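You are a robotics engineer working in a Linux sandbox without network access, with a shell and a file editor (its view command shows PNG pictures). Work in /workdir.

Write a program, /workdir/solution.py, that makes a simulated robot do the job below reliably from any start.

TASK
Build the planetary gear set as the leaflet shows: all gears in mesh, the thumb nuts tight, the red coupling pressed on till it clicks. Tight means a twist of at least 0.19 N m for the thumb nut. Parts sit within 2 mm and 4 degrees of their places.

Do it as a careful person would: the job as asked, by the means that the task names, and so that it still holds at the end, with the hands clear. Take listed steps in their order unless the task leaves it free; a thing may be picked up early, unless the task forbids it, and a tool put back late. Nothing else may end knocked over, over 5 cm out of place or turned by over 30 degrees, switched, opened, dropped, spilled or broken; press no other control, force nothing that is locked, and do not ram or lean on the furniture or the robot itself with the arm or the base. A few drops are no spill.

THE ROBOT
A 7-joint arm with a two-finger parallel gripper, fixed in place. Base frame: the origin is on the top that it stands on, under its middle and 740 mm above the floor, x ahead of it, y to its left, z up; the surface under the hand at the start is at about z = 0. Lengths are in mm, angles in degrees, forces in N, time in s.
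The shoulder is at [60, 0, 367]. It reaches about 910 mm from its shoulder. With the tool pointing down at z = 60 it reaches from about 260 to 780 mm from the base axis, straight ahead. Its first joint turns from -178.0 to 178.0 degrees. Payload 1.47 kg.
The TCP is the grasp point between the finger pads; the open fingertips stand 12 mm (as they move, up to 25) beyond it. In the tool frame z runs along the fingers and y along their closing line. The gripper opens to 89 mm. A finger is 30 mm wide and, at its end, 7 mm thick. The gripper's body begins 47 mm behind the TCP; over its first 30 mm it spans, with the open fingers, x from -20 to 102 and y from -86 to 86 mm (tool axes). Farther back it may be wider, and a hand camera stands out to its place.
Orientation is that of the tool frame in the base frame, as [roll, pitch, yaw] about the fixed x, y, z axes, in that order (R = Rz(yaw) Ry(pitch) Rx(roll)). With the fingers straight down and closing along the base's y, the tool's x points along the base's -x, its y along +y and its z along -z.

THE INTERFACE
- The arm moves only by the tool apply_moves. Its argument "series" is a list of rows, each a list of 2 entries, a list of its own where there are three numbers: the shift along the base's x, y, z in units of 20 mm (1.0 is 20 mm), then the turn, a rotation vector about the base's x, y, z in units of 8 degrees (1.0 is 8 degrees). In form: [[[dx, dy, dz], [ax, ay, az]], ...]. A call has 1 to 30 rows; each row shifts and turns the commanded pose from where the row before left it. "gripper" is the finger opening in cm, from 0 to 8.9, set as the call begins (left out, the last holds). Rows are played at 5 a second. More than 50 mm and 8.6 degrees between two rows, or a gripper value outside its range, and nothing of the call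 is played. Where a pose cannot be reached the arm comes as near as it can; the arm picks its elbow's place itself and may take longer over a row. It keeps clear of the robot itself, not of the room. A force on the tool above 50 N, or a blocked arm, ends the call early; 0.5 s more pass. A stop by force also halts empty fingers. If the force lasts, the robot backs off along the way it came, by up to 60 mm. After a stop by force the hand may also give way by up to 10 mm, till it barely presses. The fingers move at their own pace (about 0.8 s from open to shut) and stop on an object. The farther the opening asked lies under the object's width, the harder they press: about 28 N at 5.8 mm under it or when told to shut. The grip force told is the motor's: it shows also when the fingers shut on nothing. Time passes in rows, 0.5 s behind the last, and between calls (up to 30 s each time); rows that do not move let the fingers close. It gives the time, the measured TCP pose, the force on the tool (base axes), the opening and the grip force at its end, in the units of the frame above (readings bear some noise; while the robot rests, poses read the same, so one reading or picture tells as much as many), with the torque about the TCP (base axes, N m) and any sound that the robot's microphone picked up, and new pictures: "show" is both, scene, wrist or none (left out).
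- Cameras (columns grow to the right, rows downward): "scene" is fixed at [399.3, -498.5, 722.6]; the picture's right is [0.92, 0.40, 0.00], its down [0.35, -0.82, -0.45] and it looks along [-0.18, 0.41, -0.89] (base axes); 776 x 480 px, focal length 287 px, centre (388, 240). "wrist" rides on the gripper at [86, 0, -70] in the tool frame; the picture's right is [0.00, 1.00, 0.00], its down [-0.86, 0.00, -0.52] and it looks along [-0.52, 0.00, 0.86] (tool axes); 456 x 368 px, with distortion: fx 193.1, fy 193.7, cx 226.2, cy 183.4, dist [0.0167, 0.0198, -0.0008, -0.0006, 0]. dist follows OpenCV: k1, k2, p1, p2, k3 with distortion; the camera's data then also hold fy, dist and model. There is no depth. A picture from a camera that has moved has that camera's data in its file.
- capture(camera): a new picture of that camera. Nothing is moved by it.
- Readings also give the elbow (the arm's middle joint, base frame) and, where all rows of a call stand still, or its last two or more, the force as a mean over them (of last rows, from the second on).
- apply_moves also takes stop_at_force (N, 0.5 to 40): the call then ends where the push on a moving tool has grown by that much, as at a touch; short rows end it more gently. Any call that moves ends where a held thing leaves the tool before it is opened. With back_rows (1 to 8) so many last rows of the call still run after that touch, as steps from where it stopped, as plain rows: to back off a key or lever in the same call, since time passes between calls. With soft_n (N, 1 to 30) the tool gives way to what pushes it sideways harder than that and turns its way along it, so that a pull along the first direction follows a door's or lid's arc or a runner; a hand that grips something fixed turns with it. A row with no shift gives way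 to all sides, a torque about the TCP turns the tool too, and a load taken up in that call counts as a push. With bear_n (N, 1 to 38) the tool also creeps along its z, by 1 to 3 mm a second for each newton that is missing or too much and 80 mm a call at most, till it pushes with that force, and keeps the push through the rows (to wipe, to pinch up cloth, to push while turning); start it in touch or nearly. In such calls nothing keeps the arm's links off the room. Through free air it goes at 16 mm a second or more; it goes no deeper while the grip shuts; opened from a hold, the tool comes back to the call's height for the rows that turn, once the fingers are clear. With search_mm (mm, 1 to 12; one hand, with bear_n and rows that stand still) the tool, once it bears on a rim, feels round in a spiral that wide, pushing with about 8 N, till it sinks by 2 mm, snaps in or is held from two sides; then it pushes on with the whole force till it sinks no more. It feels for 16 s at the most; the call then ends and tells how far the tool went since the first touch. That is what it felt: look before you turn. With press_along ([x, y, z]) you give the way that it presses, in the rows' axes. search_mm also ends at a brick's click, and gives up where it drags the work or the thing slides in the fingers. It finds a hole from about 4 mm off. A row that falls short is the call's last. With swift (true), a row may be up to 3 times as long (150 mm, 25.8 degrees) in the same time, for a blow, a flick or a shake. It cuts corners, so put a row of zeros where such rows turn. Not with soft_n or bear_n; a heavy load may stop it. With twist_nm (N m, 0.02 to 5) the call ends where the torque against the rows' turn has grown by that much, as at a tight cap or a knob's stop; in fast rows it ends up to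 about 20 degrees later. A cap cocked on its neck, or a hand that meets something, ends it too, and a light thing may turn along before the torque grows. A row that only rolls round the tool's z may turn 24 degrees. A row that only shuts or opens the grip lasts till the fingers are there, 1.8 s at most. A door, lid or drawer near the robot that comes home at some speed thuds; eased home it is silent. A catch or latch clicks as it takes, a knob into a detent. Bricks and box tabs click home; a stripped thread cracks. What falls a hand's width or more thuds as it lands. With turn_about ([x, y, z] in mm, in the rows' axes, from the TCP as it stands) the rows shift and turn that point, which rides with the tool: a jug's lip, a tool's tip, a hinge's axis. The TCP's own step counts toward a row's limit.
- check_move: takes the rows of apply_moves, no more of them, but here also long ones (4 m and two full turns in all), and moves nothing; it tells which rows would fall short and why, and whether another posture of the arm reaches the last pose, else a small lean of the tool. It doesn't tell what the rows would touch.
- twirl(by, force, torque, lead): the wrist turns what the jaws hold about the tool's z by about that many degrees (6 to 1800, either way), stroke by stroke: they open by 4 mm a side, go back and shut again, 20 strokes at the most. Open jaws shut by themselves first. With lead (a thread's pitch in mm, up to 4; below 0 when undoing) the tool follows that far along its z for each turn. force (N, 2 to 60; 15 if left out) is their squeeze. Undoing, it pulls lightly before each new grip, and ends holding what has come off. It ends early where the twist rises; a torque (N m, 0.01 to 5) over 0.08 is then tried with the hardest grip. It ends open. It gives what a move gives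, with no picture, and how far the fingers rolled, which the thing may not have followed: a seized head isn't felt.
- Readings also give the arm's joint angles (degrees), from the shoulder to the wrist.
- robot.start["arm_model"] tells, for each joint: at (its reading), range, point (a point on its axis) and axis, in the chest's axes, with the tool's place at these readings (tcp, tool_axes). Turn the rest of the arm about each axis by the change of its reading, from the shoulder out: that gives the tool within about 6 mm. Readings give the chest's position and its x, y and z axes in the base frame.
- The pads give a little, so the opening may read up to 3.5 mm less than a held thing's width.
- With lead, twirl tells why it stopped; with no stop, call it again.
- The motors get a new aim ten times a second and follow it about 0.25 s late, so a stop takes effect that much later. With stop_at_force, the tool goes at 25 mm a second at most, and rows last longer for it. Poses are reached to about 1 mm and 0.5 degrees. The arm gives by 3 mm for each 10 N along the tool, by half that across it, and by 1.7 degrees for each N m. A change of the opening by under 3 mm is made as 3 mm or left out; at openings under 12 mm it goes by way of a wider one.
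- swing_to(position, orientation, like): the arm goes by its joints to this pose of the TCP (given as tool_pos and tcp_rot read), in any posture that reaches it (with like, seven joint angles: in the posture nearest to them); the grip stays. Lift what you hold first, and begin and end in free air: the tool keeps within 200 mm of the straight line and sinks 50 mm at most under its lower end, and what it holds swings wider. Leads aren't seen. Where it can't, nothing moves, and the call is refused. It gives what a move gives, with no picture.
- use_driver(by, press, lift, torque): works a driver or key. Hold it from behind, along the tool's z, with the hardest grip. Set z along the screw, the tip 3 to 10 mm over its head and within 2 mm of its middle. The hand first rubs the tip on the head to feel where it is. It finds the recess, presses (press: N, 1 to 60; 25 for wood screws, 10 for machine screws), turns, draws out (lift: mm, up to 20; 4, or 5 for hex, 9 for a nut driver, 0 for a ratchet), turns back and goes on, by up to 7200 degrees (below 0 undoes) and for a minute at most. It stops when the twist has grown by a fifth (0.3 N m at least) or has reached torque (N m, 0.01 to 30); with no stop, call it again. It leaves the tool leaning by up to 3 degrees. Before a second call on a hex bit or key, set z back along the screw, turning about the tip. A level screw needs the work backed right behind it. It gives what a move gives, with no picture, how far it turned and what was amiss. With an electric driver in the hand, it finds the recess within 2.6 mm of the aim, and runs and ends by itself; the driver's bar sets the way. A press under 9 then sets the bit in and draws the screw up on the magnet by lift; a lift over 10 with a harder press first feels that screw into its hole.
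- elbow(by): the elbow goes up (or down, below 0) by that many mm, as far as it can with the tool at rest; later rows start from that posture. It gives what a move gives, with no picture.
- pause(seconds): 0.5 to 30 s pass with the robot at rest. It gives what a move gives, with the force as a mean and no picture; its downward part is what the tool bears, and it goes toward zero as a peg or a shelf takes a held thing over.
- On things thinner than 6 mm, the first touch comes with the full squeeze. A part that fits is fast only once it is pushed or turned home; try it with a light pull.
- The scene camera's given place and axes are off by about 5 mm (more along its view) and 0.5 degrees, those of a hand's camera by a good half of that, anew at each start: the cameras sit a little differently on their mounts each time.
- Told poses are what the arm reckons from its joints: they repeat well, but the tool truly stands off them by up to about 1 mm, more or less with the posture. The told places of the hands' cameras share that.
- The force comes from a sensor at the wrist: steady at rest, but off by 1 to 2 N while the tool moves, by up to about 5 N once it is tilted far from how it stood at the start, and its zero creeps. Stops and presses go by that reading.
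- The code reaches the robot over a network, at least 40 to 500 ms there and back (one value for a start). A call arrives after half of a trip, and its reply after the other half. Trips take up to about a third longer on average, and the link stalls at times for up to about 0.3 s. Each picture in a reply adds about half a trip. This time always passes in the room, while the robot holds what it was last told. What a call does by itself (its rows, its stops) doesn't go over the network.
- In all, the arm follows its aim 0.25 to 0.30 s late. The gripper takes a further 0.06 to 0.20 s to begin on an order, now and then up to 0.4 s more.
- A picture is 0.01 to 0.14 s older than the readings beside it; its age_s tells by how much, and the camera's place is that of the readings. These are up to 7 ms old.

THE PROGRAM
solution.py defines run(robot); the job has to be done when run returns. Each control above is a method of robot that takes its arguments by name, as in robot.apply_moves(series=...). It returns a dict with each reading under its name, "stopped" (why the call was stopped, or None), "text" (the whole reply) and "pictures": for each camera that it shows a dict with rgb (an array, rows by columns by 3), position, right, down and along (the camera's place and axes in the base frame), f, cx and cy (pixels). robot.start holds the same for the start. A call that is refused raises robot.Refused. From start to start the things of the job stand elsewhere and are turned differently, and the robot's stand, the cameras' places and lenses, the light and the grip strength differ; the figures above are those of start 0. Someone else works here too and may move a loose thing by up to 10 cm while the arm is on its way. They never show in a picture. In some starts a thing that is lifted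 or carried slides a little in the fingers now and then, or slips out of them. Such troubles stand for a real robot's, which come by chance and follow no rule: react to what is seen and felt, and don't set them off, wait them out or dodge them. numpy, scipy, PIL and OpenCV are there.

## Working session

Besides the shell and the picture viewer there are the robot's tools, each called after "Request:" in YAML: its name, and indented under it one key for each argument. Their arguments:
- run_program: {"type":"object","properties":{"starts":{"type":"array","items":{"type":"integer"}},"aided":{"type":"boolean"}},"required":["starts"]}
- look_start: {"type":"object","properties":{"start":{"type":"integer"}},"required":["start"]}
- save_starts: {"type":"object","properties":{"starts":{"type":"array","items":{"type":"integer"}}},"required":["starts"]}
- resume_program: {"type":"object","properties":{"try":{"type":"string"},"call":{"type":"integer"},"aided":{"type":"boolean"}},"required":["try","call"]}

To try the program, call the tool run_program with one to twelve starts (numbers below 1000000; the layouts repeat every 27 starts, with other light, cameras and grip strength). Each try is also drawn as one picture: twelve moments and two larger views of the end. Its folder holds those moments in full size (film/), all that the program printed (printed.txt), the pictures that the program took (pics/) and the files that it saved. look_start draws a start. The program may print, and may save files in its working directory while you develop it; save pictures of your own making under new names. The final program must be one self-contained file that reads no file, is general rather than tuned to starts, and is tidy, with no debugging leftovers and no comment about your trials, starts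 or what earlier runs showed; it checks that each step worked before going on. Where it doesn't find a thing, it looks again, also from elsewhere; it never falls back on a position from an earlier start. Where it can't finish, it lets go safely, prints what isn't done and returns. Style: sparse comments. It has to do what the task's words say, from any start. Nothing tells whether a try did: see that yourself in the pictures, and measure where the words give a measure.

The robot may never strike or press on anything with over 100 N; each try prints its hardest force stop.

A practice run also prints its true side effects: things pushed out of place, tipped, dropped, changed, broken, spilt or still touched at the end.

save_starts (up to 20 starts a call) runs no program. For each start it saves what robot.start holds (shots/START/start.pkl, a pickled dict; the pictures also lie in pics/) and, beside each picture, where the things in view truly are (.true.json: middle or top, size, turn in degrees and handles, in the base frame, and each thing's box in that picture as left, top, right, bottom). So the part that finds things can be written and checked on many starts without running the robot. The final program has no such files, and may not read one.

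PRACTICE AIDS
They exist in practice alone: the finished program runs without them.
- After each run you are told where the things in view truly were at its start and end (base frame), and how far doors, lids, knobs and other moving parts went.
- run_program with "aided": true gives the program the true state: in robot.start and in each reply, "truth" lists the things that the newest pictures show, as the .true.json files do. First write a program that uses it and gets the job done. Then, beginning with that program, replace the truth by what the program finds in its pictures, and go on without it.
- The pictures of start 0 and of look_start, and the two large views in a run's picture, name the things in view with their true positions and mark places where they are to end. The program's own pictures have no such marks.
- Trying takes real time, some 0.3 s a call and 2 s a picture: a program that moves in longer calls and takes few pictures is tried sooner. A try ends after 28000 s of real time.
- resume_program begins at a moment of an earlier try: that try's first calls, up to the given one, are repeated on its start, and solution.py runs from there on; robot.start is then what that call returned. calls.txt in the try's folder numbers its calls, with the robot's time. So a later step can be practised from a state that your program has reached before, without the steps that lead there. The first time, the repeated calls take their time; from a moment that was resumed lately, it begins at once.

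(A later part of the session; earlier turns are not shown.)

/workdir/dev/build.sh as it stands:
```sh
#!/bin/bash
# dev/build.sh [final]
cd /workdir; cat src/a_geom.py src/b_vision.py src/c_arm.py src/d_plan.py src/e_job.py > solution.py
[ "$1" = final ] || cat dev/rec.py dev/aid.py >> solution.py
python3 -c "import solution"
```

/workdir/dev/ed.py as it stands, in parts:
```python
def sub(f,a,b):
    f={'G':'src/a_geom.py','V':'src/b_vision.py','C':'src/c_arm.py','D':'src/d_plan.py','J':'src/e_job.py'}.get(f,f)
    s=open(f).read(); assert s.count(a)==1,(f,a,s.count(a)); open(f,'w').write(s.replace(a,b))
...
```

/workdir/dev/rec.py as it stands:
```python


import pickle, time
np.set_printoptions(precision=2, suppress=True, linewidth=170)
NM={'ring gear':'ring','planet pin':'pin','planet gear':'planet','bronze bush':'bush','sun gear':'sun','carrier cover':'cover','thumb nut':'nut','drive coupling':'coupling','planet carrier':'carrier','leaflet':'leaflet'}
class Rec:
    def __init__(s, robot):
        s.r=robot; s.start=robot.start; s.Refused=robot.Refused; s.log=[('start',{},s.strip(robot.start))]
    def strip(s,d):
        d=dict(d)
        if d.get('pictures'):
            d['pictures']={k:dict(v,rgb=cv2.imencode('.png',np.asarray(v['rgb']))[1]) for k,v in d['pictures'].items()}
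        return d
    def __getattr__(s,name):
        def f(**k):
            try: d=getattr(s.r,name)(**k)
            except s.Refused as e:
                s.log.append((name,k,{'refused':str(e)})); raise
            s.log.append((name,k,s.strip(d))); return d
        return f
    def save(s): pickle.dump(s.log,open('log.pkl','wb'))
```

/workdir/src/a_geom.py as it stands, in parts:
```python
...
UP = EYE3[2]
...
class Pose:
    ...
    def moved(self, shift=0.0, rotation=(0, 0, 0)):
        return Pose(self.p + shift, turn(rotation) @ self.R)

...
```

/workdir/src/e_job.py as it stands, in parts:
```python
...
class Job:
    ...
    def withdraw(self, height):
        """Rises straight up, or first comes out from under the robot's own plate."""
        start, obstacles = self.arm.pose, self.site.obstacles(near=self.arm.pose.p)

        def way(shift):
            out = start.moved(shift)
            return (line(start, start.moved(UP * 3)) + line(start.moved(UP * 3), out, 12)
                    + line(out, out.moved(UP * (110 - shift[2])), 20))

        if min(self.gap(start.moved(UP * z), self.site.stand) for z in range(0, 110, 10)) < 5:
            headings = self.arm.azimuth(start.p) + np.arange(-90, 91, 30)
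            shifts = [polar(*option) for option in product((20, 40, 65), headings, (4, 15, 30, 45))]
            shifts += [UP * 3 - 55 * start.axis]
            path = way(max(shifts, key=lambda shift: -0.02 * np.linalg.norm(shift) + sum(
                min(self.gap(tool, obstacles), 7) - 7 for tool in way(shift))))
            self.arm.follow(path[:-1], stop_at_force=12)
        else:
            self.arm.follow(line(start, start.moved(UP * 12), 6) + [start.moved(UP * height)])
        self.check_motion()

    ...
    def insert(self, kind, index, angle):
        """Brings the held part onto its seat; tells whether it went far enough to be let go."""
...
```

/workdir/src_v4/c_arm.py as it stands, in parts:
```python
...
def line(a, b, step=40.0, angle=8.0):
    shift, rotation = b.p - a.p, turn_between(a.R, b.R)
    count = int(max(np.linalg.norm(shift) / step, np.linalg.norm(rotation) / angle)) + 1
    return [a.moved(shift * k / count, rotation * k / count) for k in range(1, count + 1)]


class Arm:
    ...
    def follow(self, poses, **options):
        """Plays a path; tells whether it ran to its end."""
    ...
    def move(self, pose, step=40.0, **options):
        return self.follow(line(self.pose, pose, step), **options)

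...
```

```bash
cd /workdir && sed -n 330,650p src/e_job.py
```

```text
        left = self.feel(grasp.tool.moved(deeper * grasp.tool.axis), 4) - deeper
        if left > 3:
            self.fumbled(thing, grasp, "met something on their way to")
        if arm.stopped:
            arm.move(arm.pose.moved(UP * 0.6))
        arm.grip(0)
        if abs(arm.opening + 0.5 - grasp.width) > 3.5:
            self.fumbled(thing, grasp, "missed")
        # The pads have squared and centred the part.
        pose, planned = arm.pose.inverse() @ thing.pose, grasp.held
        if abs(pose.axis[1]) < 0.7:
            pose = pose.moved(0, np.degrees(np.cross(pose.axis, unit(pose.axis * (1, 0, 1)))))
        if thing.kind != "ring":
            pose.p[1] = planned.p[1]
        self.site.loose.remove(thing)
        self.held, self.width, self.site.bumps = Thing(thing.kind, pose), arm.opening, []

    def release(self, extra):
        self.held = None
        self.arm.grip(self.arm.opening + extra)
        self.withdraw(40)

    def set_down(self, shunned=None):
        """Puts the held part on the bench, as near to upright as its hold allows."""
        arm, planner = self.arm, self.planner
        self.straighten()
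        self.watch_hold(arm.look())
        place = planner.resting_place(self.held, self.width, shunned, lambda tool: arm.can_follow(self.route(tool)))
        self.travel(planner.rest_pose(self.held, self.width, *place).moved(UP * 20))
        self.watch_hold(arm.look())
        tool = planner.rest_pose(self.held, self.width, *place)
        arm.settle(tool.moved(UP * 15), 0.8)
        if self.feel(tool.moved(-UP * 8), 6 if self.held.kind == "ring" else 3, 2.5) > 15:
            self.site.bumps.append((arm.pose @ self.held.pose)(self.held.shape.skin[::20]) * (1, 1, 0))
            raise Trouble(f"the spot for the {self.held.kind} is not bare")
        thing = Thing(self.held.kind, arm.pose @ self.held.pose).settled()
        self.release(12)
        self.site.loose.append(thing)

    def pull_in(self, ring):
        """Slides the ring, which is too heavy for a tilted hand, into easy reach."""
        shift = self.planner.drag(ring)
        grasp = None if shift is None else self.approach(ring, True)
        if grasp is None:
            return False
        self.grasp(ring, grasp)
        self.arm.move(self.arm.pose.moved(shift + UP * 0.5), 5, stop_at_force=15)
        ring = Thing("ring", self.arm.pose @ self.held.pose).settled()
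        self.release(12)
        self.site.loose.append(ring)
        return True

    def lift(self, thing):
        """Picks a part up if there is room for that."""
        grasp = self.approach(thing)
        if grasp is not None:
            self.grasp(thing, grasp)
            if thing.stray and self.feel(self.arm.pose.moved(UP * 20), 14) > 3:
                self.release(6)
                self.dismiss(thing, "is stuck")
            self.withdraw(45)
        return grasp is not None

    def clear_away(self, others, thing):
        """Moves one of the parts that are in a thing's way."""
        for other in others:
            if self.lift(other):
                self.set_down(thing.middle)
                return True
        return False

    def nudge(self, thing):
        """Shifts a part that the fingers cannot get around by drawing a fingertip over it."""
        arm, plan = self.arm, self.planner.nudge(thing)
        if plan is None or not arm.can_follow(self.route(plan[0])):
            return False
        tool, shift = plan
        self.travel(tool.moved(UP * 20), 5)
        self.feel(tool.moved(-UP * 4), 3, 2.5)
        arm.move(arm.pose.moved(-UP * 1.2))
        arm.move(arm.pose.moved(shift - UP * 0.5), 3, stop_at_force=8)
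        self.withdraw(45)
        self.lost.append(thing)
        self.surveyed, self.site.bumps = False, []
        return True

    def make_way(self, thing):
        ring, grasps = thing.kind == "ring", self.planner.grasps
        others = sorted((other for other in self.site.loose
                         if other is not thing and level_gap(other.skin, thing.middle).min() < 170),
                        key=lambda other: level_gap(other.middle, thing.middle))
        if not (self.clear_away((other for other in others[:4] if grasps(thing, [other], 1)), thing)
                or (ring and self.pull_in(thing))
                or (grasps(thing, others, 1, SLIDING * (0.5 + ring)) and self.clear_away(others, thing))
                or self.nudge(thing)):
            self.dismiss(thing, "cannot be reached")

    def choose(self, kind):
        """What has fallen onto the carrier, else the easiest part of a kind: it may be in the way of the others."""
        site = self.site
        for shift in (0, 35):
            if not self.surveyed:
                self.survey(shift)
                spots = [hint.middle for hint in site.hints if hint.kind == kind][:1 + bool(shift)] + [site.carrier.p]
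                for spot in spots:
                    if not site.count(kind):
                        self.hunt(Thing(kind, site.carrier), spot)
            things = [thing for thing in site.loose if thing.stray and level_gap(thing.middle, site.carrier.p) < 80]
            things = things or [thing for thing in site.loose if thing.kind == kind]
            if things:
                return min(things, key=lambda thing: abs(self.arm.radius(thing.middle) - 450) - 1000 * thing.stray
                           + 300 * (not thing.upright) + 600 * max(1.1 - thing.score, 0))
            self.surveyed = False
        raise Trouble(f"no {kind} was found")

    # -------- fitting

    def letting_go(self, kind, index):
        seat = self.site.seat(kind, index)
        return self.site.carrier @ seat.moved(UP * (HEIGHTS[kind][1] - seat.p[2]))

    def insert(self, kind, index, angle):
        """Brings the held part onto its seat; tells whether it went far enough to be let go."""
        arm, (_, goal, caught, clear) = self.arm, HEIGHTS[kind]
        period = PERIODS[kind] if kind in TWISTS else 360

        def tool(height, twist=0.0):
            seat = self.letting_go(kind, index)
            near = (arm.pose @ self.held.pose).yaw if twist is not None else seat.yaw + angle
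            turned = near - seat.yaw - (wrap(near - seat.yaw, period) if kind in TWISTS else 0) + (twist or 0)
            return spun(seat, [turned])[0].moved(UP * height) @ self.held.pose.inverse()

        self.travel(tool(max(clear, 74) - goal, None))
        for height in sorted({max(clear, 74) - goal, clear - goal}, reverse=True):
            if arm.pose.p[2] - tool(height).p[2] > 3:
                arm.move(tool(arm.pose.p[2] - tool(0).p[2]))
                if self.feel(tool(height)) > 2.5:
                    return False
            view = arm.look()
            self.check_motion()
            self.watch_hold(view)
            if not self.track([view]):
                if not self.place_carrier(range(-45, 46, 3)):
                    raise Trouble("the carrier is not in its place")
                return False
        home = tool(0)
        arm.settle(home.moved(UP * (clear - goal)))
        twists, searches = list(TWISTS.get(kind, ())), 0 if kind == "ring" else 2
        pivot = Pose(self.letting_go(kind, index).p)
        high = self.feel(home.moved(-UP * 6), 5, 2.5) - 6
        while high > 1.5:
            if twists and high < 20:
                twisted = pivot @ Pose(np.zeros(3), spin(twists.pop(0))) @ pivot.inverse() @ home
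                arm.follow([arm.pose.moved(UP * 2), twisted.moved(UP * (high + 2))])
                left = self.feel(twisted.moved(-UP * 6), 5, 2.5) - 6
            elif searches:
                searches -= 1
                arm.wait(3, bear_n=8, search_mm=4, press_along=[0, 0, -1])
                self.check_motion()
                arm.move(arm.pose.moved(UP * 0.3 * max(arm.force[2] - 1, 0)))
                left = arm.pose.p[2] - home.p[2]
                home = Pose(np.array([*arm.pose.p[:2], home.p[2]]), home.R)
            else:
                break
            high = left
        return -3.5 < high < caught - goal

    def wring(self, rest, last_heading):
        """Turns the gripped nut in small steps till it is tight or the stroke ends; tells the twist that it held."""
        arm, twists, held = self.arm, [self.arm.moment[2] - rest], 0.0
        while held < TIGHTEN and wrap(heading_of(arm.pose) - last_heading) > -6 and len(twists) < 40:
            arm.roll(-2)
            twists.append(arm.moment[2] - rest)
            held = max(held, np.mean(twists[-2:]))
        return held

    def tighten(self, seat):
        """Runs a nut down in strokes that keep the fingers off the sun's shaft; tells whether it is there."""
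        arm, site = self.arm, self.site
        next(self.inspect(seat), None)
        centre = site.carrier(seat.p * (1, 1, 0) + UP * (70 + 25))
        outward = bearing(centre - site.carrier.p)
        heading = min((outward, outward + 180), key=lambda h: abs(wrap(h - arm.azimuth(centre))))
        tool = hand_pose(centre, heading)
        self.travel(tool.moved(UP * 22), 36)
        arm.settle(tool.moved(UP * 22))
        if self.feel(tool) > 2:
            raise Trouble("the fingers do not get around the nut")
        arm.settle(tool)
        twist = 0.0
        for stroke in range(34):
            rest = arm.moment[2]
            arm.grip(0)
            if abs(arm.opening - 24) > 3:
                self.release(10)
                return False
            pace = 4.5 if twist > 0.08 else 9 if stroke > 18 else 22
            arm.roll(wrap(heading - STROKE / 2 - heading_of(arm.pose) + 90) - 90, pace, twist_nm=0.1)
            if arm.stopped:
                twist = max(twist, self.wring(rest, heading - STROKE / 2))
            if twist > TIGHTEN:
                break
            arm.roll(wrap(heading + STROKE / 2 - heading_of(arm.pose) - 90) + 90, after=3, gripper=3.0)
        self.release(7)
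        if twist < TIGHT:
            raise Trouble(f"the nut holds only {twist:.2f} N m")
        return True

    def press_coupling(self):
        """Presses on the lugs with the fingertips, giving way sideways, until the coupling clicks."""
        arm, carrier = self.arm, self.site.carrier
        tool = lambda tips: hand_pose(carrier(UP * (tips + 25)), arm.azimuth(carrier.p))
        self.travel(tool(115), 4.5)
        arm.settle(tool(115))
        arm.wait(3)
        rest, arm.heard = arm.force, ""
        if self.feel(tool(90), 4, 2.5) < 2:
            self.withdraw(40)
            return False
        for _ in range(30):
            push = arm.force - rest
            if "snap" in arm.heard or "click" in arm.heard or push[2] > 34 or arm.pose.p[2] < tool(90).p[2]:
                break
            arm.move(arm.pose.moved(push * (0.1, 0.1, 0) - UP * 1.2))
        high = arm.pose.p[2] - tool(95.3).p[2]
        self.withdraw(40)
        if abs(high) > 2:
            raise Trouble("the coupling did not click home")
        return True

    def recover(self):
        """Gets the hand empty and clear."""
        self.surveyed = False
        for _ in range(2):
            try:
                if self.held is not None:
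                    self.withdraw(45)
                    return self.set_down()
            except Trouble as trouble:
                print(trouble)
        if self.held is not None:
            self.lost.append(Thing(self.held.kind, self.arm.pose @ self.held.pose))
            self.held = None
            self.feel(self.arm.pose.moved(-UP * 150))
        return self.release(6)

    def fit(self, kind, index):
        """One try at getting a part from the bench onto its seat; tells whether it was let go there."""
        thing = self.choose(kind)
        self.straighten()
        if not self.lift(thing):
            self.make_way(thing)
            return False
        for _ in range(3 * (thing.kind == kind)):
            angle = self.planner.fitting(self.held, self.width, self.letting_go(kind, index))
            if angle is None:
                break
            if self.insert(kind, index, angle):
                self.release(6)
                return True
            self.withdraw(45)
        self.set_down()
        return False

    def secure(self, kind, seat):
        """Makes a placed part fast where it needs that; gives the part once it is seen on its seat."""
        if kind == "nut" and not self.tighten(seat):
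            return None
        if kind == "coupling" and not self.press_coupling():
            return None
        return self.seated(kind, seat)

    def step(self, kind, index):
        site, placed, troubles = self.site, False, 0
        for _ in range(40):
            try:
                placed = placed or self.fit(kind, index)
                part = self.secure(kind, site.seat(kind, index)) if placed else None
                if part is not None:
                    site.built.append(part)
                    return
                if placed:
                    placed = False
                    raise Trouble(f"the {kind} is not on its seat")
            except Trouble as trouble:
                print(f"{kind}: {trouble}")
                troubles += 1
                # What slips right over its seat may fall onto it.
                placed |= (isinstance(trouble, Slip) and self.lost[-1].kind == kind
                           and level_gap(self.lost[-1].middle, self.letting_go(kind, index).p) < 15)
                self.recover()
                if troubles == 12:
                    break
        raise Trouble(f"the {kind} could not be fitted")

    def build(self):
        for attempt in range(3):
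            try:
                if attempt == 0 or not self.place_carrier(range(0, 360, 3)):
                    self.find_carrier()
                self.calibrate()
                break
            except Trouble:
                if attempt == 2:
                    raise
        for kind, index in STEPS:
            self.step(kind, index)


def run(robot):
    job = Job(robot)
    try:
        job.build()
        print("The gear set is built.")
    except Trouble as trouble:
        print(f"Stopped: {trouble}. Not done:", ", ".join(kind for kind, _ in STEPS[len(job.site.built):]))
    job.arm.move(job.arm.pose.moved(UP * max(260 - job.arm.pose.p[2], 0)))
```

```bash
cd /workdir && sed -n 155,235p src/d_plan.py
```

```text
            on_carrier = abs(self.carrier.inverse()(spot)[:2]).max() < 72
            return abs(aside) < 420 and not on_carrier and self.vacant(spot) and bench_around(spot, radius + 22) > 0.3

        def missing(kind):
            return self.count(kind) < self.wanted(kind)

        self.loose = []
        draw_margins([Thing("carrier", self.carrier)])
        self.find_furniture(views)
        for least in (SURE, DOUBTFUL):
            draw_margins(self.things())
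            found = [thing for kind in filter(missing, COUNTS)
                     for thing in detect(views, kind, unit(self.carrier.p) * 500, plausible)]
            for thing in found:
                reach = level_gap(thing.skin, thing.middle).max()
                hemmed = max(0.8 - bench_around(thing.middle, reach + 10), 0)
                thing.score -= 0.05 + hemmed if thing.lying else hemmed * (least < SURE)
                thing.score -= 0.3 * sum(other.kind == thing.kind and level_gap(other.middle, thing.middle) < 8
                                         and abs(other.pose.lean - thing.pose.lean) < 10 for other in dismissed)
            for thing in sorted(found, key=lambda thing: -thing.score):
                if thing.score > least and missing(thing.kind) and self.vacant(thing.middle):
                    self.loose.append(thing)
        self.hints = sorted((thing for thing in found if self.vacant(thing.middle)), key=lambda thing: -thing.score)
        draw_margins(self.things())


# ---------------------------------------------------------------- planning

# Where a part can be gripped from the sides, best first: the width, and from where to where along its axis.
BARRELS = {"ring": [(15.7, 0, 14)], "bush": [(24, 7.5, 14.4), (18, 0, 7.5)], "pin": [(12, 17, 48), (20, 9, 16.2)],
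           "planet": [(22, 14, 24.6), (42, 0, 14)], "sun": [(12, 25, 67.5), (34, 10, 24)], "cover": [(30, 6, 17.6)],
           "nut": [(25, 13, 23.4), (14, 0, 12)], "coupling": [(28, 0, 19.6)]}
# Where it can be gripped by two flat faces: their radius and their heights.
FACES = {"bush": [(9, 0, 15)], "pin": [(4.5, 0, 50)], "planet": [(11, 0, 25), (20, 0, 14)],
         "sun": [(4.5, 0, 69), (16, 10, 24)], "cover": [(45, 0, 6)], "nut": [(7, 0, 24)], "coupling": [(13, 0, 26)]}
# How far above its foot the fingertips have to stay while it is fitted.
CLEAR = {"ring": 0.7, "bush": 8.5, "pin": 33, "planet": 15.4, "sun": 37, "cover": 8.3, "nut": 9, "coupling": 5}
# From what lean it still falls upright.
TIPPING = {"bush": 20, "planet": 25, "cover": 40, "nut": 10, "coupling": 25}
RING_WALL = 56.8
# The cost of a hold that can slide a part but not lift it.
SLIDING = 1000
TURNS = np.array([spin(angle) for angle in range(0, 360, 10)])


@dataclass
class Hold:
    """A part's attitude in the tool frame, with the places that its foot can have there."""
    width: float
    R: np.ndarray
    feet: np.ndarray
    costs: np.ndarray


@dataclass
class Grasp:
    tool: Pose
    hover: Pose
    held: Pose
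    width: float
    opening: float
    cost: float


def hand_bottom(attitude, opening):
    """The height of the hand's lowest point from the TCP, with a margin for its body."""
    heights = corners(hand_boxes(opening)) @ attitude[2]
    return min(heights[:16].min(), heights[16:].min() - 3)


def hand_gaps(boxes, points, feet, most):
    """The distance between boxes and points that are given from a part's foot, for each place of that foot."""
    least = np.full(len(feet), most)
    for low, high in boxes:
        near = points[((points > low - most - feet.max(0)) & (points < high + most - feet.min(0))).all(1)]
        squares = 0
        for k in range(3):
            values, index = np.unique(feet[:, k], return_inverse=True)
            local = (near[:, k] + values[:, None]).astype(np.float32)
            squares = squares + (np.maximum(np.maximum(low[k] - local, local - high[k]), 0) ** 2)[index]
        least = np.minimum(least, np.sqrt(squares.min(1, initial=most ** 2)))
```

```bash
cd /workdir && sed -n 1,510p src/b_vision.py
```

```text
# ---------------------------------------------------------------- vision

def tip_reach(opening):
    """How far the fingertips stand beyond the TCP."""
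    return float(np.sqrt(55.0 ** 2 - (opening / 2 - 9) ** 2) - 30)


def finger_boxes(opening, pad=0.0):
    """Corners of the fingers and their knuckles, in the tool frame."""
    y, z = opening / 2, tip_reach(opening)
    boxes = []
    for side in (-1, 1):
        for slices in ([(15, y, y + 7, z), (16, y, y + 13, z - 42)],
                       [(16, y, y + 20, z - 40), (20, y, y + 25, z - 52), (20, y + 10, 88, -50)]):
            boxes.append(np.array([[sx * (half + pad), side * edge, height + pad]
                                   for half, inner, outer, height in slices for sx in (-1, 1)
                                   for edge in (inner - pad, outer + pad)]))
    return boxes


class View:
    """A picture with its camera; tool and opening are given for the hand's camera."""

    def __init__(self, picture, mount=None, tool=None, opening=None):
        self.rgb = np.asarray(picture["rgb"])
        u, _, vt = np.linalg.svd(np.array([picture[k] for k in ("right", "down", "along")], float).T)
        self.told = Pose(np.array(picture["position"], float), u @ vt)
        self.focal = np.array([picture["f"], picture.get("fy", picture["f"])])
        self.centre = np.array([picture["cx"], picture["cy"]])
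        self.dist = np.array(picture.get("dist", np.zeros(5)), float)
        self.tool, self.opening = tool, opening
        self.remount(np.zeros(6) if mount is None else mount)

    def remount(self, mount):
        self.camera = self.told @ Pose(mount[:3], turn(mount[3:]))
        self.eye = self.camera.p

    def pixel(self, points):
        q = (points - self.eye) @ self.camera.R
        depth = np.maximum(q[..., 2], 1e-3)
        x, y = np.clip(q[..., 0] / depth, -3, 3), np.clip(q[..., 1] / depth, -3, 3)
        k1, k2, p1, p2, k3 = self.dist
        r = x * x + y * y
        gain = 1 + r * (k1 + r * (k2 + r * k3))
        bent = np.stack([x * gain + 2 * p1 * x * y + p2 * (r + 2 * x * x),
                         y * gain + 2 * p2 * x * y + p1 * (r + 2 * y * y)], -1)
        return bent * self.focal + self.centre

    @staticmethod
    def sample(image, pixels):
        flat = pixels.reshape(-1, 2).astype(np.float32)
        padded = np.vstack([flat, np.zeros((1024 - len(flat) % 1024, 2), np.float32)])
        out = cv2.remap(image, padded.reshape(-1, 1024, 2), None, cv2.INTER_LINEAR)
        return out.reshape(len(padded), -1)[:len(flat)].reshape(pixels.shape[:-1] + image.shape[2:])

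    @cached_property
    def clear(self):
        """1 where the hand is not in the picture."""
        mask = np.zeros(self.rgb.shape[:2], np.uint8)
        mask[3:-3, 3:-3] = 1
        if self.tool is not None:
            body = grid([21], [-60, 0, 60], [-47, -62])
            for box in finger_boxes(self.opening, 0.8) + [body]:
                hull = cv2.convexHull(self.pixel(self.tool(box)).round().astype(np.int32))
                cv2.fillConvexPoly(mask, hull, 0)
            mask[int(self.pixel(self.tool([20, 0, -47]))[1]) - 10:] = 0
        return mask.astype(np.float32)

    @cached_property
    def tones(self):
        return cv2.GaussianBlur(np.sqrt(self.rgb.astype(np.float32) / 255), (0, 0), 0.6)

    @cached_property
    def colours(self):
        """How much each pixel looks like each material, judged against the bench's own colour."""
        r, g, b = cv2.split(cv2.GaussianBlur(self.rgb.astype(np.float32), (0, 0), 0.7) + 4)
        light, red, warm = np.log((r + g + b) / 3), np.log(r / g), np.log((r + g) / 2 / b)
        lit = (light > np.log(55)) & (self.clear > 0)
        # The bench is the warmest of the picture's large even areas.
        counts, bins = np.histogram(warm[lit & (abs(red - 0.08) < 0.15)], 80, (-0.15, 0.65))
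        counts = np.convolve(counts, np.ones(7), "same")
        peaks = [k for k in range(80) if counts[k] == counts[max(k - 5, 0):k + 6].max()
                 and counts[k] >= 0.2 * counts.max()]
        bench = lit & (abs(warm - bins[peaks[-1]]) < 0.06)
        if bench.sum() < 200:
            return np.zeros((7,) + light.shape, np.float32)
        weight = bench.astype(np.float32)

        def beside(image):
            blur = lambda a: cv2.blur(cv2.blur(a, (31, 31)), (31, 31))
            return image - (blur(image * weight) + 0.02 * np.median(image[bench])) / (blur(weight) + 0.02)

        light, red, warm = beside(light), beside(red), beside(warm)
        blue = ramp(warm, -0.5, -0.75)
        vivid = ramp(warm, 0.12, 0.3)
        is_red = ramp(red, 0.55, 0.8)
        orange = ramp(red / np.maximum(warm, 0.1), 0.27, 0.42)
        dull = (1 - blue) * (1 - is_red) * (1 - vivid)
        grey = np.maximum(ramp(warm, -0.05, -0.13), ramp(light, -0.7, -1.0))
        glare = ramp(light, 0.25, 0.45)
        return np.stack([
            dull * np.maximum(grey, glare), dull * grey * ramp(light, -0.05, -0.35),
            np.maximum(vivid * (1 - orange) * (1 - is_red), 0.7 * glare),
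            np.maximum(vivid * orange * (1 - is_red), 0.7 * glare), is_red, blue,
            dull * (1 - np.maximum(grey, glare))]) * self.clear

    def hide(self, points):
        """Leaves a convex thing out of the picture."""
        local = self.camera.inverse()(points)
        points = points[np.hypot(*local[:, :2].T) < 1.8 * local[:, 2]]
        if len(points):
            colours = self.colours
            cv2.fillConvexPoly(self.clear, cv2.convexHull(self.pixel(points).round().astype(np.int32)), 0)
            colours *= self.clear

    def edges(self, shape, pose):
        """The shape's visible edge points, with their pixels and normals in the picture."""
        rows = shape.outline(pose.inverse()(self.eye))
        points = pose(rows[:, :3])
        pixels = self.pixel(points)
        along = unit(self.pixel(points + 0.1 * rows[:, 3:] @ pose.R.T) - pixels)
        seen = self.sample(self.clear, pixels) > 0.99
        return points[seen], pixels[seen], along[seen][:, ::-1] * (1, -1)

    def sharpness(self, pixels, normals):
        """Contrast across an edge less the contrast along it, from 0 to 1."""
        step = lambda d: np.linalg.norm(
            self.sample(self.tones, pixels + d) - self.sample(self.tones, pixels - d), axis=-1)
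        contrast = np.maximum(step(0.8 * normals) - step(0.8 * normals[..., ::-1] * (1, -1)), 0)
        return contrast / (contrast + 0.05)

    def snap(self, pixels, normals, span):
        """Offsets along the normals to the nearest strong edges, and how far to trust them."""
        steps = np.arange(-span - 0.75, span + 0.76, 0.25)
        tones = self.sample(self.tones, pixels[:, None] + steps[:, None] * normals[:, None])
        slope, steps = np.linalg.norm(tones[:, 4:] - tones[:, :-4], axis=2), steps[2:-2]
        before, middle, after = slope[:, :-2], slope[:, 1:-1], slope[:, 2:]
        peaks = middle * ((middle >= before) & (middle > after))
        best = (peaks * np.exp(-0.7 * (steps[1:-1] / span) ** 2)).argmax(1)
        a, b, c, peak = (m[np.arange(len(best)), best] for m in (before, middle, after, peaks))
        fine = np.clip((a - c) / np.minimum(a - 2 * b + c, -1e-9) / 8, -0.25, 0.25)
        return steps[1:-1][best] + fine, peak ** 2 / (peak ** 2 + 0.04 ** 2)


def edge_scores(views, shape, pose, shifts=np.zeros((1, 3)), least=25):
    total, count = np.zeros(len(shifts)), 0
    for view in views:
        points, _, normals = view.edges(shape, pose)
        pixels = view.pixel(points + shifts[:, None])
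        total += (view.sharpness(pixels, normals) * view.sample(view.clear, pixels)).sum(1)
        count += len(points)
    return total / max(count, least)


def edge_search(views, shape, poses, shifts):
    scores = np.array([edge_scores(views, shape, pose, shifts) for pose in poses])
    i, j = np.unravel_index(scores.argmax(), scores.shape)
    return poses[i].moved(shifts[j])


def robust_step(slopes, offsets, trust, span, prior):
    """One weighted Gauss-Newton step for unknowns that are scaled to unit uncertainty."""
    step = np.zeros(len(prior))
    for _ in range(4):
        weight = trust / (1 + ((offsets - slopes @ step) / (span / 3)) ** 2)
        step = np.linalg.solve((slopes.T * weight) @ slopes + np.eye(len(prior)),
                               (slopes.T * weight) @ offsets - prior)
    return step


def edge_fit(views, shape, pose, freedom, spans=(3, 2, 1.5, 1.5), pivot=(0, 0, 0)):
    """Draws a shape onto its edges. Freedom lists the likely shifts and turns, in rows of six."""
    freedom = np.array(freedom, float)
    lift = Pose(np.array(pivot, float))
    total = np.zeros(len(freedom))
    for span in spans:
        slopes, offsets, trust = [], [], []
        for view in views:
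            points, pixels, normals = view.edges(shape, pose)
            arms = points - pose(lift.p)
            slopes.append(np.array([
                ((view.pixel(points + 0.01 * (f[:3] + np.cross(np.radians(f[3:]), arms))) - pixels)
                 * normals).sum(1) * 100 for f in freedom]).T)
            offset, weight = view.snap(pixels, normals, span)
            offsets.append(offset)
            trust.append(weight)
        step = robust_step(np.vstack(slopes), np.hstack(offsets), np.hstack(trust), span, total)
        total += step
        change = step @ freedom
        pose = (pose @ lift).moved(change[:3], change[3:]) @ lift.inverse()
    return pose


def freedom(x=0.0, y=0.0, z=0.0, roll=0.0, pitch=0.0, yaw=0.0, axes=EYE3):
    rows = np.diag([x, y, z, roll, pitch, yaw])
    return (rows[rows.any(1)].reshape(-1, 3) @ axes.T).reshape(-1, 6)


def fit_mount(views, pose):
    """Finds how the hand's camera really sits, from pictures of the bare carrier."""
    shape = SHAPES["carrier"]
    scale = np.array([3, 3, 3, 0.4, 0.4, 0.4, 20, 20, 20])
    placed = lambda v: pose.moved([v[6], v[7], 0], [0, 0, v[8]])
    total = np.zeros(9)
    for span in (30, 4, 3, 2, 1.5, 1.5):
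        slopes, offsets, trust = [], [], []
        for view in views:
            view.remount((total * scale)[:6])
            points, pixels, normals = view.edges(shape, placed(total * scale))
            points = placed(total * scale).inverse()(points)
            if total.any():
                offset, weight = view.snap(pixels, normals, span)
            else:
                alone = edge_search([view], shape, [pose], disc(18, 1.5))
                alone = edge_fit([view], shape, alone, freedom(3, 3, 3, yaw=3))
                offset, weight = ((view.pixel(alone(points)) - pixels) * normals).sum(1), np.ones(len(points))
            columns = []
            for nudged in (total + 0.01 * np.eye(9)) * scale:
                view.remount(nudged[:6])
                columns.append(((view.pixel(placed(nudged)(points)) - pixels) * normals).sum(1) * 100)
            slopes.append(np.array(columns).T)
            offsets.append(offset)
            trust.append(weight)
        total += robust_step(np.vstack(slopes), np.hstack(offsets), np.hstack(trust), span, total)
    for view in views:
        view.remount((total * scale)[:6])
    return edge_scores(views, shape, placed(total * scale))[0], (total * scale)[:6], placed(total * scale)


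def colour_scores(views, shape, pose, shifts):
    """How well each solid shows its colour, and how little of it there is all around."""
    centre = pose([0, 0, shape.height / 2])
    half = np.hypot(shape.radius, shape.height / 2) + 9
    ticks = np.linspace(-half, half, 45)
    band = np.ones((2 * int(round(2.5 / (ticks[1] - ticks[0]))) + 1,) * 2, np.uint8)
    band = band if band.size > 1 else np.ones((3, 3), np.uint8)
    local = pose.inverse()
    total, weights = np.zeros(len(shifts)), np.zeros(len(shifts))
    for view in views:
        distance = np.linalg.norm(centre - view.eye)
        sight = (centre - view.eye) / distance
        if sight[2] > -0.4 or view.sample(view.clear, view.pixel(centre)) < 0.5:
            continue
        right = unit(np.cross(sight, [0.01, 0.02, 1]))
        points = centre + grid(ticks, ticks) @ np.array([right, np.cross(sight, right)])
        depth, which, normal = shape.cast(local(view.eye), (points - view.eye) @ pose.R)
        hit = np.isfinite(depth)
        grown = cv2.dilate(hit.reshape(45, 45).astype(np.uint8), band)
        around = (cv2.dilate(grown, band) > grown).ravel()
        colour = shape.solids[which, 6].astype(int)
        rise = (normal @ pose.R.T)[:, 2]
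        # Steep steel faces mirror the bench.
        solid = hit & normal.any(1) & ((rise > 0.5) | (colour != STEEL))
        if not solid.any():
            continue
        slide = (view.pixel(centre + shifts) - view.pixel(centre))[:, None]

        def share(image, chosen):
            pixels = view.pixel(points[chosen]) + slide
            seen = view.sample(view.clear, pixels).sum(1)
            return view.sample(image, pixels).sum(1) / np.maximum(seen, 1), seen / chosen.sum()

        inside, area = 0.0, 0.0
        for k in np.unique(which[solid]):
            chosen = solid & (which == k)
            value, seen = share(view.colours[int(shape.solids[k, 6])], chosen)
            inside, area = inside + value * seen * chosen.sum() ** 0.5, area + seen * chosen.sum() ** 0.5
        outside, seen = share(view.colours[np.bincount(colour[solid]).argmax()], around)
        weight = seen ** 3 / distance ** 2
        total += weight * (inside / np.maximum(area, 1e-6) - outside * (1 + (20 < pose.lean < 160)))
        weights += weight
    return total / (weights + 0.15 / 300 ** 2)


def bench_share(views, points, colour=BENCH):
    """In what share of the views that show them the points have this colour behind them."""
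    shown, seen = np.zeros(len(points)), np.zeros(len(points))
    for view in views:
        pixels = view.pixel(points)
        weight = (np.maximum(view.eye[2] - points[:, 2], 0) / np.linalg.norm(view.eye - points, axis=1)) ** 3
        shown += weight * view.sample(view.colours[colour], pixels)
        seen += weight * view.sample(view.clear, pixels)
    return shown / (seen + 1e-3), seen


def best_fit(views, kind, spot, lean, foot):
    """The place and heading near a spot at which a part's colours fit best."""
    shape, shifts = SHAPES[kind], disc(21 if lean % 180 else 9, 3)
    poses = [Pose(UP * foot, spin(heading) @ turn([0, lean, 0]))
             for heading in (np.arange(0, 360, 20) if lean % 180 else [0])]
    poses = [pose.moved((spot - Thing(kind, pose).middle) * (1, 1, 0)) for pose in poses]
    scores = np.array([colour_scores(views, shape, pose, shifts) for pose in poses])
    i, j = np.unravel_index(scores.argmax(), scores.shape)
    pose, shifts = poses[i].moved(shifts[j]), disc(3, 1)
    scores = colour_scores(views, shape, pose, shifts)
    return Thing(kind, pose.moved(shifts[scores.argmax()]), float(scores.max()))


def plan_peaks(views, colour, z, radius, centre, half, bore):
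    """Spots where a disc of this colour at this height stands out from its surroundings."""
    step = 3.0 if radius < 30 else 5.0
    ticks = np.arange(-half, half, step)
    points = grid(ticks + centre[0], ticks + centre[1], [z])
    share, _ = bench_share(views, points, colour)
    reach = np.arange(-((radius + 16) // step), (radius + 16) // step + 1) * step
    r = np.hypot(*np.meshgrid(reach, reach))
    inner = (r <= radius) & (r >= bore)
    outer = ((r > radius + 6) & (r < radius + 16)) | (r < bore - 6)
    response = cv2.filter2D(share.reshape(len(ticks), -1), -1, inner / inner.sum() - outer / outer.sum())
    peaks = np.flatnonzero((response == cv2.dilate(response, np.ones((9, 9), np.uint8))) & (response > 0.12))
    return points[peaks[np.argsort(-response.ravel()[peaks])]] * (1, 1, 0)


def detect(views, kind, centre, plausible):
    """Rated candidates for a kind of part on the bench, in each way that it can rest."""
    solids = SHAPES[kind].solids
    _, _, radius, _, top, bore, colour, _ = solids[solids[:, 2].argmax()]
    spots = [spot for spot in plan_peaks(views, int(colour), top, radius, centre, 520, bore * (bore > 20))
             if plausible(spot, radius)][:8 + 4 * COUNTS[kind]]
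    found = []
    for lean, foot in RESTS[kind]:
        fits = [best_fit(nearest(views, spot), kind, spot, lean, foot) for spot in spots]
        fits = sorted((fit for fit in fits if fit.score > 0.3), key=lambda fit: -fit.score)
        found += [appraise(nearest(views, fit.middle), fit, 2.5) for fit in fits[:COUNTS[kind] + 3]]
    return found


def nearest(views, point):
    showing = [view for view in views if view.sample(view.clear, view.pixel(point)) > 0.5]
    return sorted(showing, key=lambda view: np.linalg.norm(view.eye - point))[:4]


def spun(pose, angles):
    return [pose @ Pose(np.zeros(3), spin(angle)) for angle in angles]


def appraise(views, thing, reach):
    """Draws a resting part onto its edges and rates it by both its edges and its colours."""
    if not views:
        return Thing(thing.kind, thing.pose)
    shape, period, middle = thing.shape, PERIODS.get(thing.kind), thing.middle
    poses = spun(thing.pose, np.arange(0, period, min(period / 8, 4)) if period else [0])
    if thing.lying:
        poses = [Pose(middle, spin(a)) @ pose.moved(-middle) for pose in poses[::2] for a in (-10, -5, 0, 5, 10)]
    pose = edge_search(views, shape, poses, disc(reach, max(reach / 6, 0.75)))
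    pose = edge_fit(views, shape, pose, freedom(1.5, 1.5, yaw=3 if thing.lying or period else 0),
                    (2, 1.5, 1.5), thing.pose.inverse()(middle))
    score = edge_scores(views, shape, pose) + colour_scores(views, shape, pose, np.zeros((1, 3)))
    return Thing(thing.kind, pose, float(score[0]))


def hold_fits(view, held):
    """Two guesses at a held part's pose in the tool frame: near the last one, and slid or swivelled."""
    tool, shape, pose = view.tool, held.shape, view.tool @ held.pose
    axes = spin(bearing(tool.R[:, 1]) + 90)
    pivot = held.pose.inverse()([0, 0, 18])
    shifts = lambda along, z: grid(np.arange(-along, along + 0.5), [-1, 0, 1], z) @ axes.T

    def swivelled(poses, angles, axis):
        centre = pose(pivot)
        return [Pose(centre, turn(tool.R[:, axis] * angle)) @ each.moved(-centre) for each in poses for angle in angles]

    if held.kind == "ring":
        # The pads settle between its teeth, and its far side droops.
        free = freedom(1, 0.5, 0.4, 1.5, 1.5, 1, axes)
        drooping = swivelled(spun(pose, np.arange(-4.2, 4.3, 1.05)), (-3, -1.5, 0, 1.5, 3), 0)
        pose = edge_search([view], shape, drooping, shifts(4, [0]))
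    else:
        pivot = UP * np.clip(pivot[2], 0, shape.height)
        free = freedom(0.7, 0.6, 0.5, 0.5, 1.5, 2 * (held.kind in PERIODS), axes)
        free = free if pose.lean < 20 else free[:5]
    slid = edge_search([view], shape, swivelled([pose], range(-24, 25, 4), 1), shifts(1, np.arange(-14, 2)))
    return [tool.inverse() @ edge_fit([view], shape, start, free * (1, 1, gain, 1, 1, 1), pivot=pivot)
            for start, gain in ((pose, 1), (slid, 3))]


# How many guesses are kept, how much the edges are blurred and how far the guesses are then varied.
HUNT_ROUNDS = [(4000, 2.5, 2.5), (2000, 2.5, 2), (1000, 2, 1.6), (600, 1.6, 1.3), (300, 1.3, 1), (150, 1, 0.7), (100, 1, 0)]


def strange_edges(view, known):
    """The edges that the known things do not explain, as vectors of twice their normal's angle."""
    gx, gy = (cv2.Sobel(view.tones, -1, k, 1 - k) / 8 for k in (1, 0))
    doubled = np.dstack([(gx * gx - gy * gy).sum(2), (2 * gx * gy).sum(2)])
    weight = cv2.erode(view.clear, np.ones((3, 3)))
    for thing in known:
        _, pixels, normals = view.edges(among(thing, known), thing.pose)
        ends = pixels[:, None] + normals[:, None, ::-1] * [[2.5, -2.5], [-2.5, 2.5]]
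        cv2.polylines(weight, (16 * ends).round().astype(np.int32), False, 0.3, 2, shift=4)
    return doubled * (weight / (np.linalg.norm(doubled, axis=2) + 0.025 ** 2))[..., None]


def among(thing, known):
    """A thing's shape, partly hidden by its neighbours."""
    shape = thing.shape
    for other in known:
        if other is not thing and level_gap(other.middle, thing.middle) < 130:
            shape = shape.behind(other.shape, thing.pose.inverse() @ other.pose)
    return shape


class Hunt:
    """Finds a part that has come to rest anyhow near a spot, by sifting and varying random poses."""

    def __init__(self, views, kind, spot, known):
        self.views, self.kind, self.spot = views, kind, spot * (1, 1, 0)
        self.known = [thing for thing in known if level_gap(thing.middle, spot) < 260]
        self.edges = [strange_edges(view, self.known) for view in views]
        shape = SHAPES[kind]
        self.middle = UP * shape.height / 2
        self.core = spread(shape.skin, 41) - self.middle
        colour = int(shape.solids[shape.solids[:, 2].argmax(), 6])
        self.colours = [view.colours[colour] if colour > DARK else view.clear - view.colours[BENCH] for view in views]
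        eyes = self.middle + polar(180, np.arange(0, 181, 10))[:, [1, 2, 0]]
        self.outlines = np.array([spread(shape.outline(eye), 41) for eye in eyes]) - [*self.middle, 0, 0, 0]
        eye, ticks = self.spot + UP * 1e4, np.arange(-200, 200, 2.0)
        rays = grid(ticks, ticks, [-1e4])
        depths = [thing.shape.cast(thing.pose.inverse()(eye), rays @ thing.pose.R)[0] for thing in self.known]
        relief = 1e4 * (1 - np.min(depths + [np.ones(len(rays))], 0)).reshape(len(ticks), -1)
        self.relief = cv2.erode(relief.astype(np.float32), np.ones((3, 3)))

    @staticmethod
    def frames(axes, toward):
        across = unit(toward - (toward * axes).sum(1, keepdims=True) * axes)
        return np.stack([across, np.cross(axes, across), axes], 1)

    def sunk(self, middles, axes):
        """How deep these poses lie in the bench or the known things."""
        points = self.core @ self.frames(axes, UP) + middles[:, None]
        return (View.sample(self.relief, (points - self.spot)[..., 1::-1] / 2 + 100) - points[..., 2]).max(1)

    def rate(self, middles, axes, fields):
        scores = np.zeros(len(middles))
        for view, doubled, colour in zip(self.views, fields, self.colours):
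            toward = unit(view.eye - middles)
            frames = self.frames(axes, toward)
            angles = np.degrees(np.arccos(np.clip((toward * axes).sum(1), -1, 1)))
            rows = self.outlines[np.rint(angles / 10).astype(int)]
            points = rows[..., :3] @ frames + middles[:, None]
            pixels = view.pixel(points)
            x, y = np.moveaxis(view.pixel(points + 0.1 * rows[..., 3:] @ frames) - pixels, -1, 0)
            a, b = np.moveaxis(view.sample(doubled, pixels), -1, 0)
            scores += ((a * (y * y - x * x) - 2 * b * x * y) / (x * x + y * y + 1e-9)).mean(1)
            scores += 0.3 * view.sample(colour, view.pixel(self.core[::4] @ frames + middles[:, None])).mean(1)
        sunk = self.sunk(middles, axes)
        faults = 0.15 * (ramp(sunk, 2, 8) + ramp(sunk, -16, -26)) + self.ruled_out(middles, axes)
        return scores / len(self.views) - faults

    def ruled_out(self, middles, axes):
        """Poses inside a known part of the same kind, and those of a wide part upside down."""
        taken = [thing.gaps(middles) == 0 for thing in self.known if thing.kind == self.kind]
        return np.any(taken + [(axes[:, 2] < 0) & (self.kind in ("ring", "cover"))], 0)

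    def guesses(self):
        count = 160000
        middles = self.spot + polar(110 * RANDOM.random(count) ** 0.75, 360 * RANDOM.random(count))
        axes = unit(RANDOM.normal(size=(count, 3)) + 1.5 * UP * (self.kind in ("ring", "cover")))
        middles[:, 2] += self.sunk(middles, axes) + np.maximum(RANDOM.uniform(-20, 15, count), 0)
        middles, axes = middles[:, None], axes[:, None]
        for keep, blur, step in HUNT_ROUNDS:
            fields = [cv2.GaussianBlur(edges, (0, 0), blur) * (1 + blur ** 2) ** 0.5 for edges in self.edges]
            fields = [each / np.maximum(np.linalg.norm(each, axis=2, keepdims=True), 1) for each in fields]
            chunks = zip(*(np.array_split(each.reshape(-1, 3), 40) for each in (middles, axes)))
            scores = np.hstack([self.rate(*chunk, fields) for chunk in chunks]).reshape(len(middles), -1)
            best = np.argsort(-scores.max(1))[:keep]
            middles, axes = (each[best, scores[best].argmax(1), None] for each in (middles, axes))
            noise = step * RANDOM.normal(size=(2, keep, min(24000 // keep, 60), 3))
            noise[:, :, :2] = 0
            middles, axes = middles + noise[0], unit(axes + noise[1] / np.linalg.norm(self.core, axis=1).max())
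            axes[:, 1::6] *= -1
        return middles[:, 0], axes[:, 0]

    def refine(self, middle, axis):
        pose = Pose(middle, tilting(axis)) @ Pose(-self.middle)
        shape, period = among(Thing(self.kind, pose), self.known), PERIODS.get(self.kind)
        turns = np.arange(0, period, min(period / 8, 4)) if period else [0]
        pose = edge_search(self.views, shape, spun(pose, turns), grid(*[(-1, 0, 1)] * 3))
        pose = edge_fit(self.views, shape, pose, freedom(1, 1, 1, 3, 3, 2 * bool(period), pose.R),
                        (2, 1.5, 1.5), self.middle)
        thing = Thing(self.kind, pose, stray=True)
        whole = sum(len(view.edges(thing.shape, pose)[0]) for view in self.views)
        scores = edge_scores(self.views, among(thing, self.known), pose, least=25 + 0.6 * whole)
        thing.score = float((scores - self.ruled_out(pose([self.middle]), pose.axis[None]))[0])
        return thing

    def best(self):
        distinct = []
        for middle, axis in zip(*self.guesses()):
            if all(np.linalg.norm(middle - other) > 4 or axis @ way < 0.94 for other, way in distinct):
                distinct.append((middle, axis))
        return max((self.refine(*guess) for guess in distinct[:10]), key=lambda thing: thing.score)


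def carrier_spot(view):
    """The likeliest place of a large dark thing with bench around it, and its rating."""
    ticks, reach = np.arange(-800, 800, 8.0), np.arange(-128, 129, 8.0)
    points, r = grid(ticks, ticks, [10]), np.hypot(*np.meshgrid(reach, reach))
    pixels = view.pixel(points)

    def share(colour, zone, least):
        mean = lambda image: cv2.filter2D(view.sample(image, pixels).reshape(len(ticks), -1), -1, zone / zone.sum())
        return (mean(view.colours[colour]) / np.maximum(mean(view.clear), least)).ravel()

    scores = share(DARK, r < 68, 0.7) * share(BENCH, (r > 100) & (r < 128), 0.6)
    scores *= abs(np.hypot(*points[:, :2].T) - 540) < 240
    return float(scores.max()), points[scores.argmax()] * (1, 1, 0)
```

```bash
cd /workdir && dev/build.sh && (timeout 500 python3 dev/mock.py 0 10 20 22 2>&1 | tail -30)
```

```text
== 0 14
The gear set is built.
   cpu 33 clock 887 calls 555 pics 68: planet r749 cost 23 tilt 15 lean 0; sun r777 cost 4 tilt 20 lean 0; cover r151 cost 34 tilt 20 lean 0
== 10 14
The gear set is built.
   cpu 51 clock 997 calls 607 pics 80: bush r106 cost 40 tilt 35 lean 0; setdown bush 0; pin r777 cost 13 tilt 20 lean 0; planet r767 cost 27 tilt 20 lean 0; sun r629 cost 111 tilt 1 lean 104; setdown sun 104; sun r330 cost 55 tilt 59 lean 104; setdown sun 0; cover r263 cost 18 tilt 10 lean 0; nut r805 cost 30 tilt 35 lean 0; setdown nut 0
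== 20 14
The gear set is built.
   cpu 37 clock 935 calls 582 pics 74: bush r262 cost 20 tilt 0 lean 0; pin r100 cost 41 tilt 40 lean 0; setdown pin 0; sun r191 cost 2 tilt 20 lean 0; cover r788 cost 35 tilt 30 lean 0; setdown cover 0
== 22 14
The gear set is built.
   cpu 35 clock 938 calls 578 pics 74: bush r768 cost 35 tilt 20 lean 0; setdown bush 0; pin r330 cost 59 tilt 52 lean 97; pin hits planet at [ 220. -268.   32.] in ['build', 'step', 'fit', 'lift', 'withdraw']; setdown pin 0; sun r225 cost -0 tilt 15 lean 0; nut r219 cost 6 tilt 10 lean 0
```

```bash
cd /workdir && cat dev/ed.py && cat dev/rec.py && python3 - <<'E'
import sys; sys.path.insert(0,'dev')
from ed import *
sub(J,"""            self.arm.follow(line(start, start.moved(UP * 12), 6) + [start.moved(UP * height)])
""","""            top = start.moved(UP * height)
            if not self.arm.follow(line(start, start.moved(UP * 12), 6) + [top]) and self.held is None:
                self.arm.move(top, stop_at_force=12)
""")
E
dev/build.sh; cp -r src src_v5
```

```text
def sub(f,a,b):
    f={'G':'src/a_geom.py','V':'src/b_vision.py','C':'src/c_arm.py','D':'src/d_plan.py','J':'src/e_job.py'}.get(f,f)
    s=open(f).read(); assert s.count(a)==1,(f,a,s.count(a)); open(f,'w').write(s.replace(a,b))
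def between(f,a,b,new):
    """replace from the start of a up to (not including) b"""
    f={'G':'src/a_geom.py','V':'src/b_vision.py','C':'src/c_arm.py','D':'src/d_plan.py','J':'src/e_job.py'}.get(f,f)
    s=open(f).read(); assert s.count(a)==1,(f,a,s.count(a)); i=s.index(a); j=s.index(b,i+1) if b else len(s); open(f,'w').write(s[:i]+new+s[j:])


import pickle, time
np.set_printoptions(precision=2, suppress=True, linewidth=170)
NM={'ring gear':'ring','planet pin':'pin','planet gear':'planet','bronze bush':'bush','sun gear':'sun','carrier cover':'cover','thumb nut':'nut','drive coupling':'coupling','planet carrier':'carrier','leaflet':'leaflet'}
class Rec:
    def __init__(s, robot):
        s.r=robot; s.start=robot.start; s.Refused=robot.Refused; s.log=[('start',{},s.strip(robot.start))]
    def strip(s,d):
        d=dict(d)
        if d.get('pictures'):
            d['pictures']={k:dict(v,rgb=cv2.imencode('.png',np.asarray(v['rgb']))[1]) for k,v in d['pictures'].items()}
        return d
    def __getattr__(s,name):
        def f(**k):
            try: d=getattr(s.r,name)(**k)
            except s.Refused as e:
                s.log.append((name,k,{'refused':str(e)})); raise
            s.log.append((name,k,s.strip(d))); return d
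        return f
    def save(s): pickle.dump(s.log,open('log.pkl','wb'))
Traceback (most recent call last):
  File "<stdin>", line 3, in <module>
NameError: name 'J' is not defined
```

```bash
cd /workdir && python3 - <<'E'
import sys; sys.path.insert(0,'dev')
from ed import *
sub('J',"""            self.arm.follow(line(start, start.moved(UP * 12), 6) + [start.moved(UP * height)])
""","""            top = start.moved(UP * height)
            if not self.arm.follow(line(start, start.moved(UP * 12), 6) + [top]) and self.held is None:
                self.arm.move(top, stop_at_force=12)
""")
E
dev/build.sh; rm -rf src_v5; cp -r src src_v5; timeout 200 python3 dev/mock.py 13 | tail -4
```

```text
== 13 14
The gear set is built.
   cpu 41 clock 937 calls 582 pics 74: bush r223 cost 29 tilt 10 lean 0; setdown bush 0; pin r766 cost 33 tilt 40 lean 0; setdown pin 0; sun r771 cost 2 tilt 20 lean 0
```

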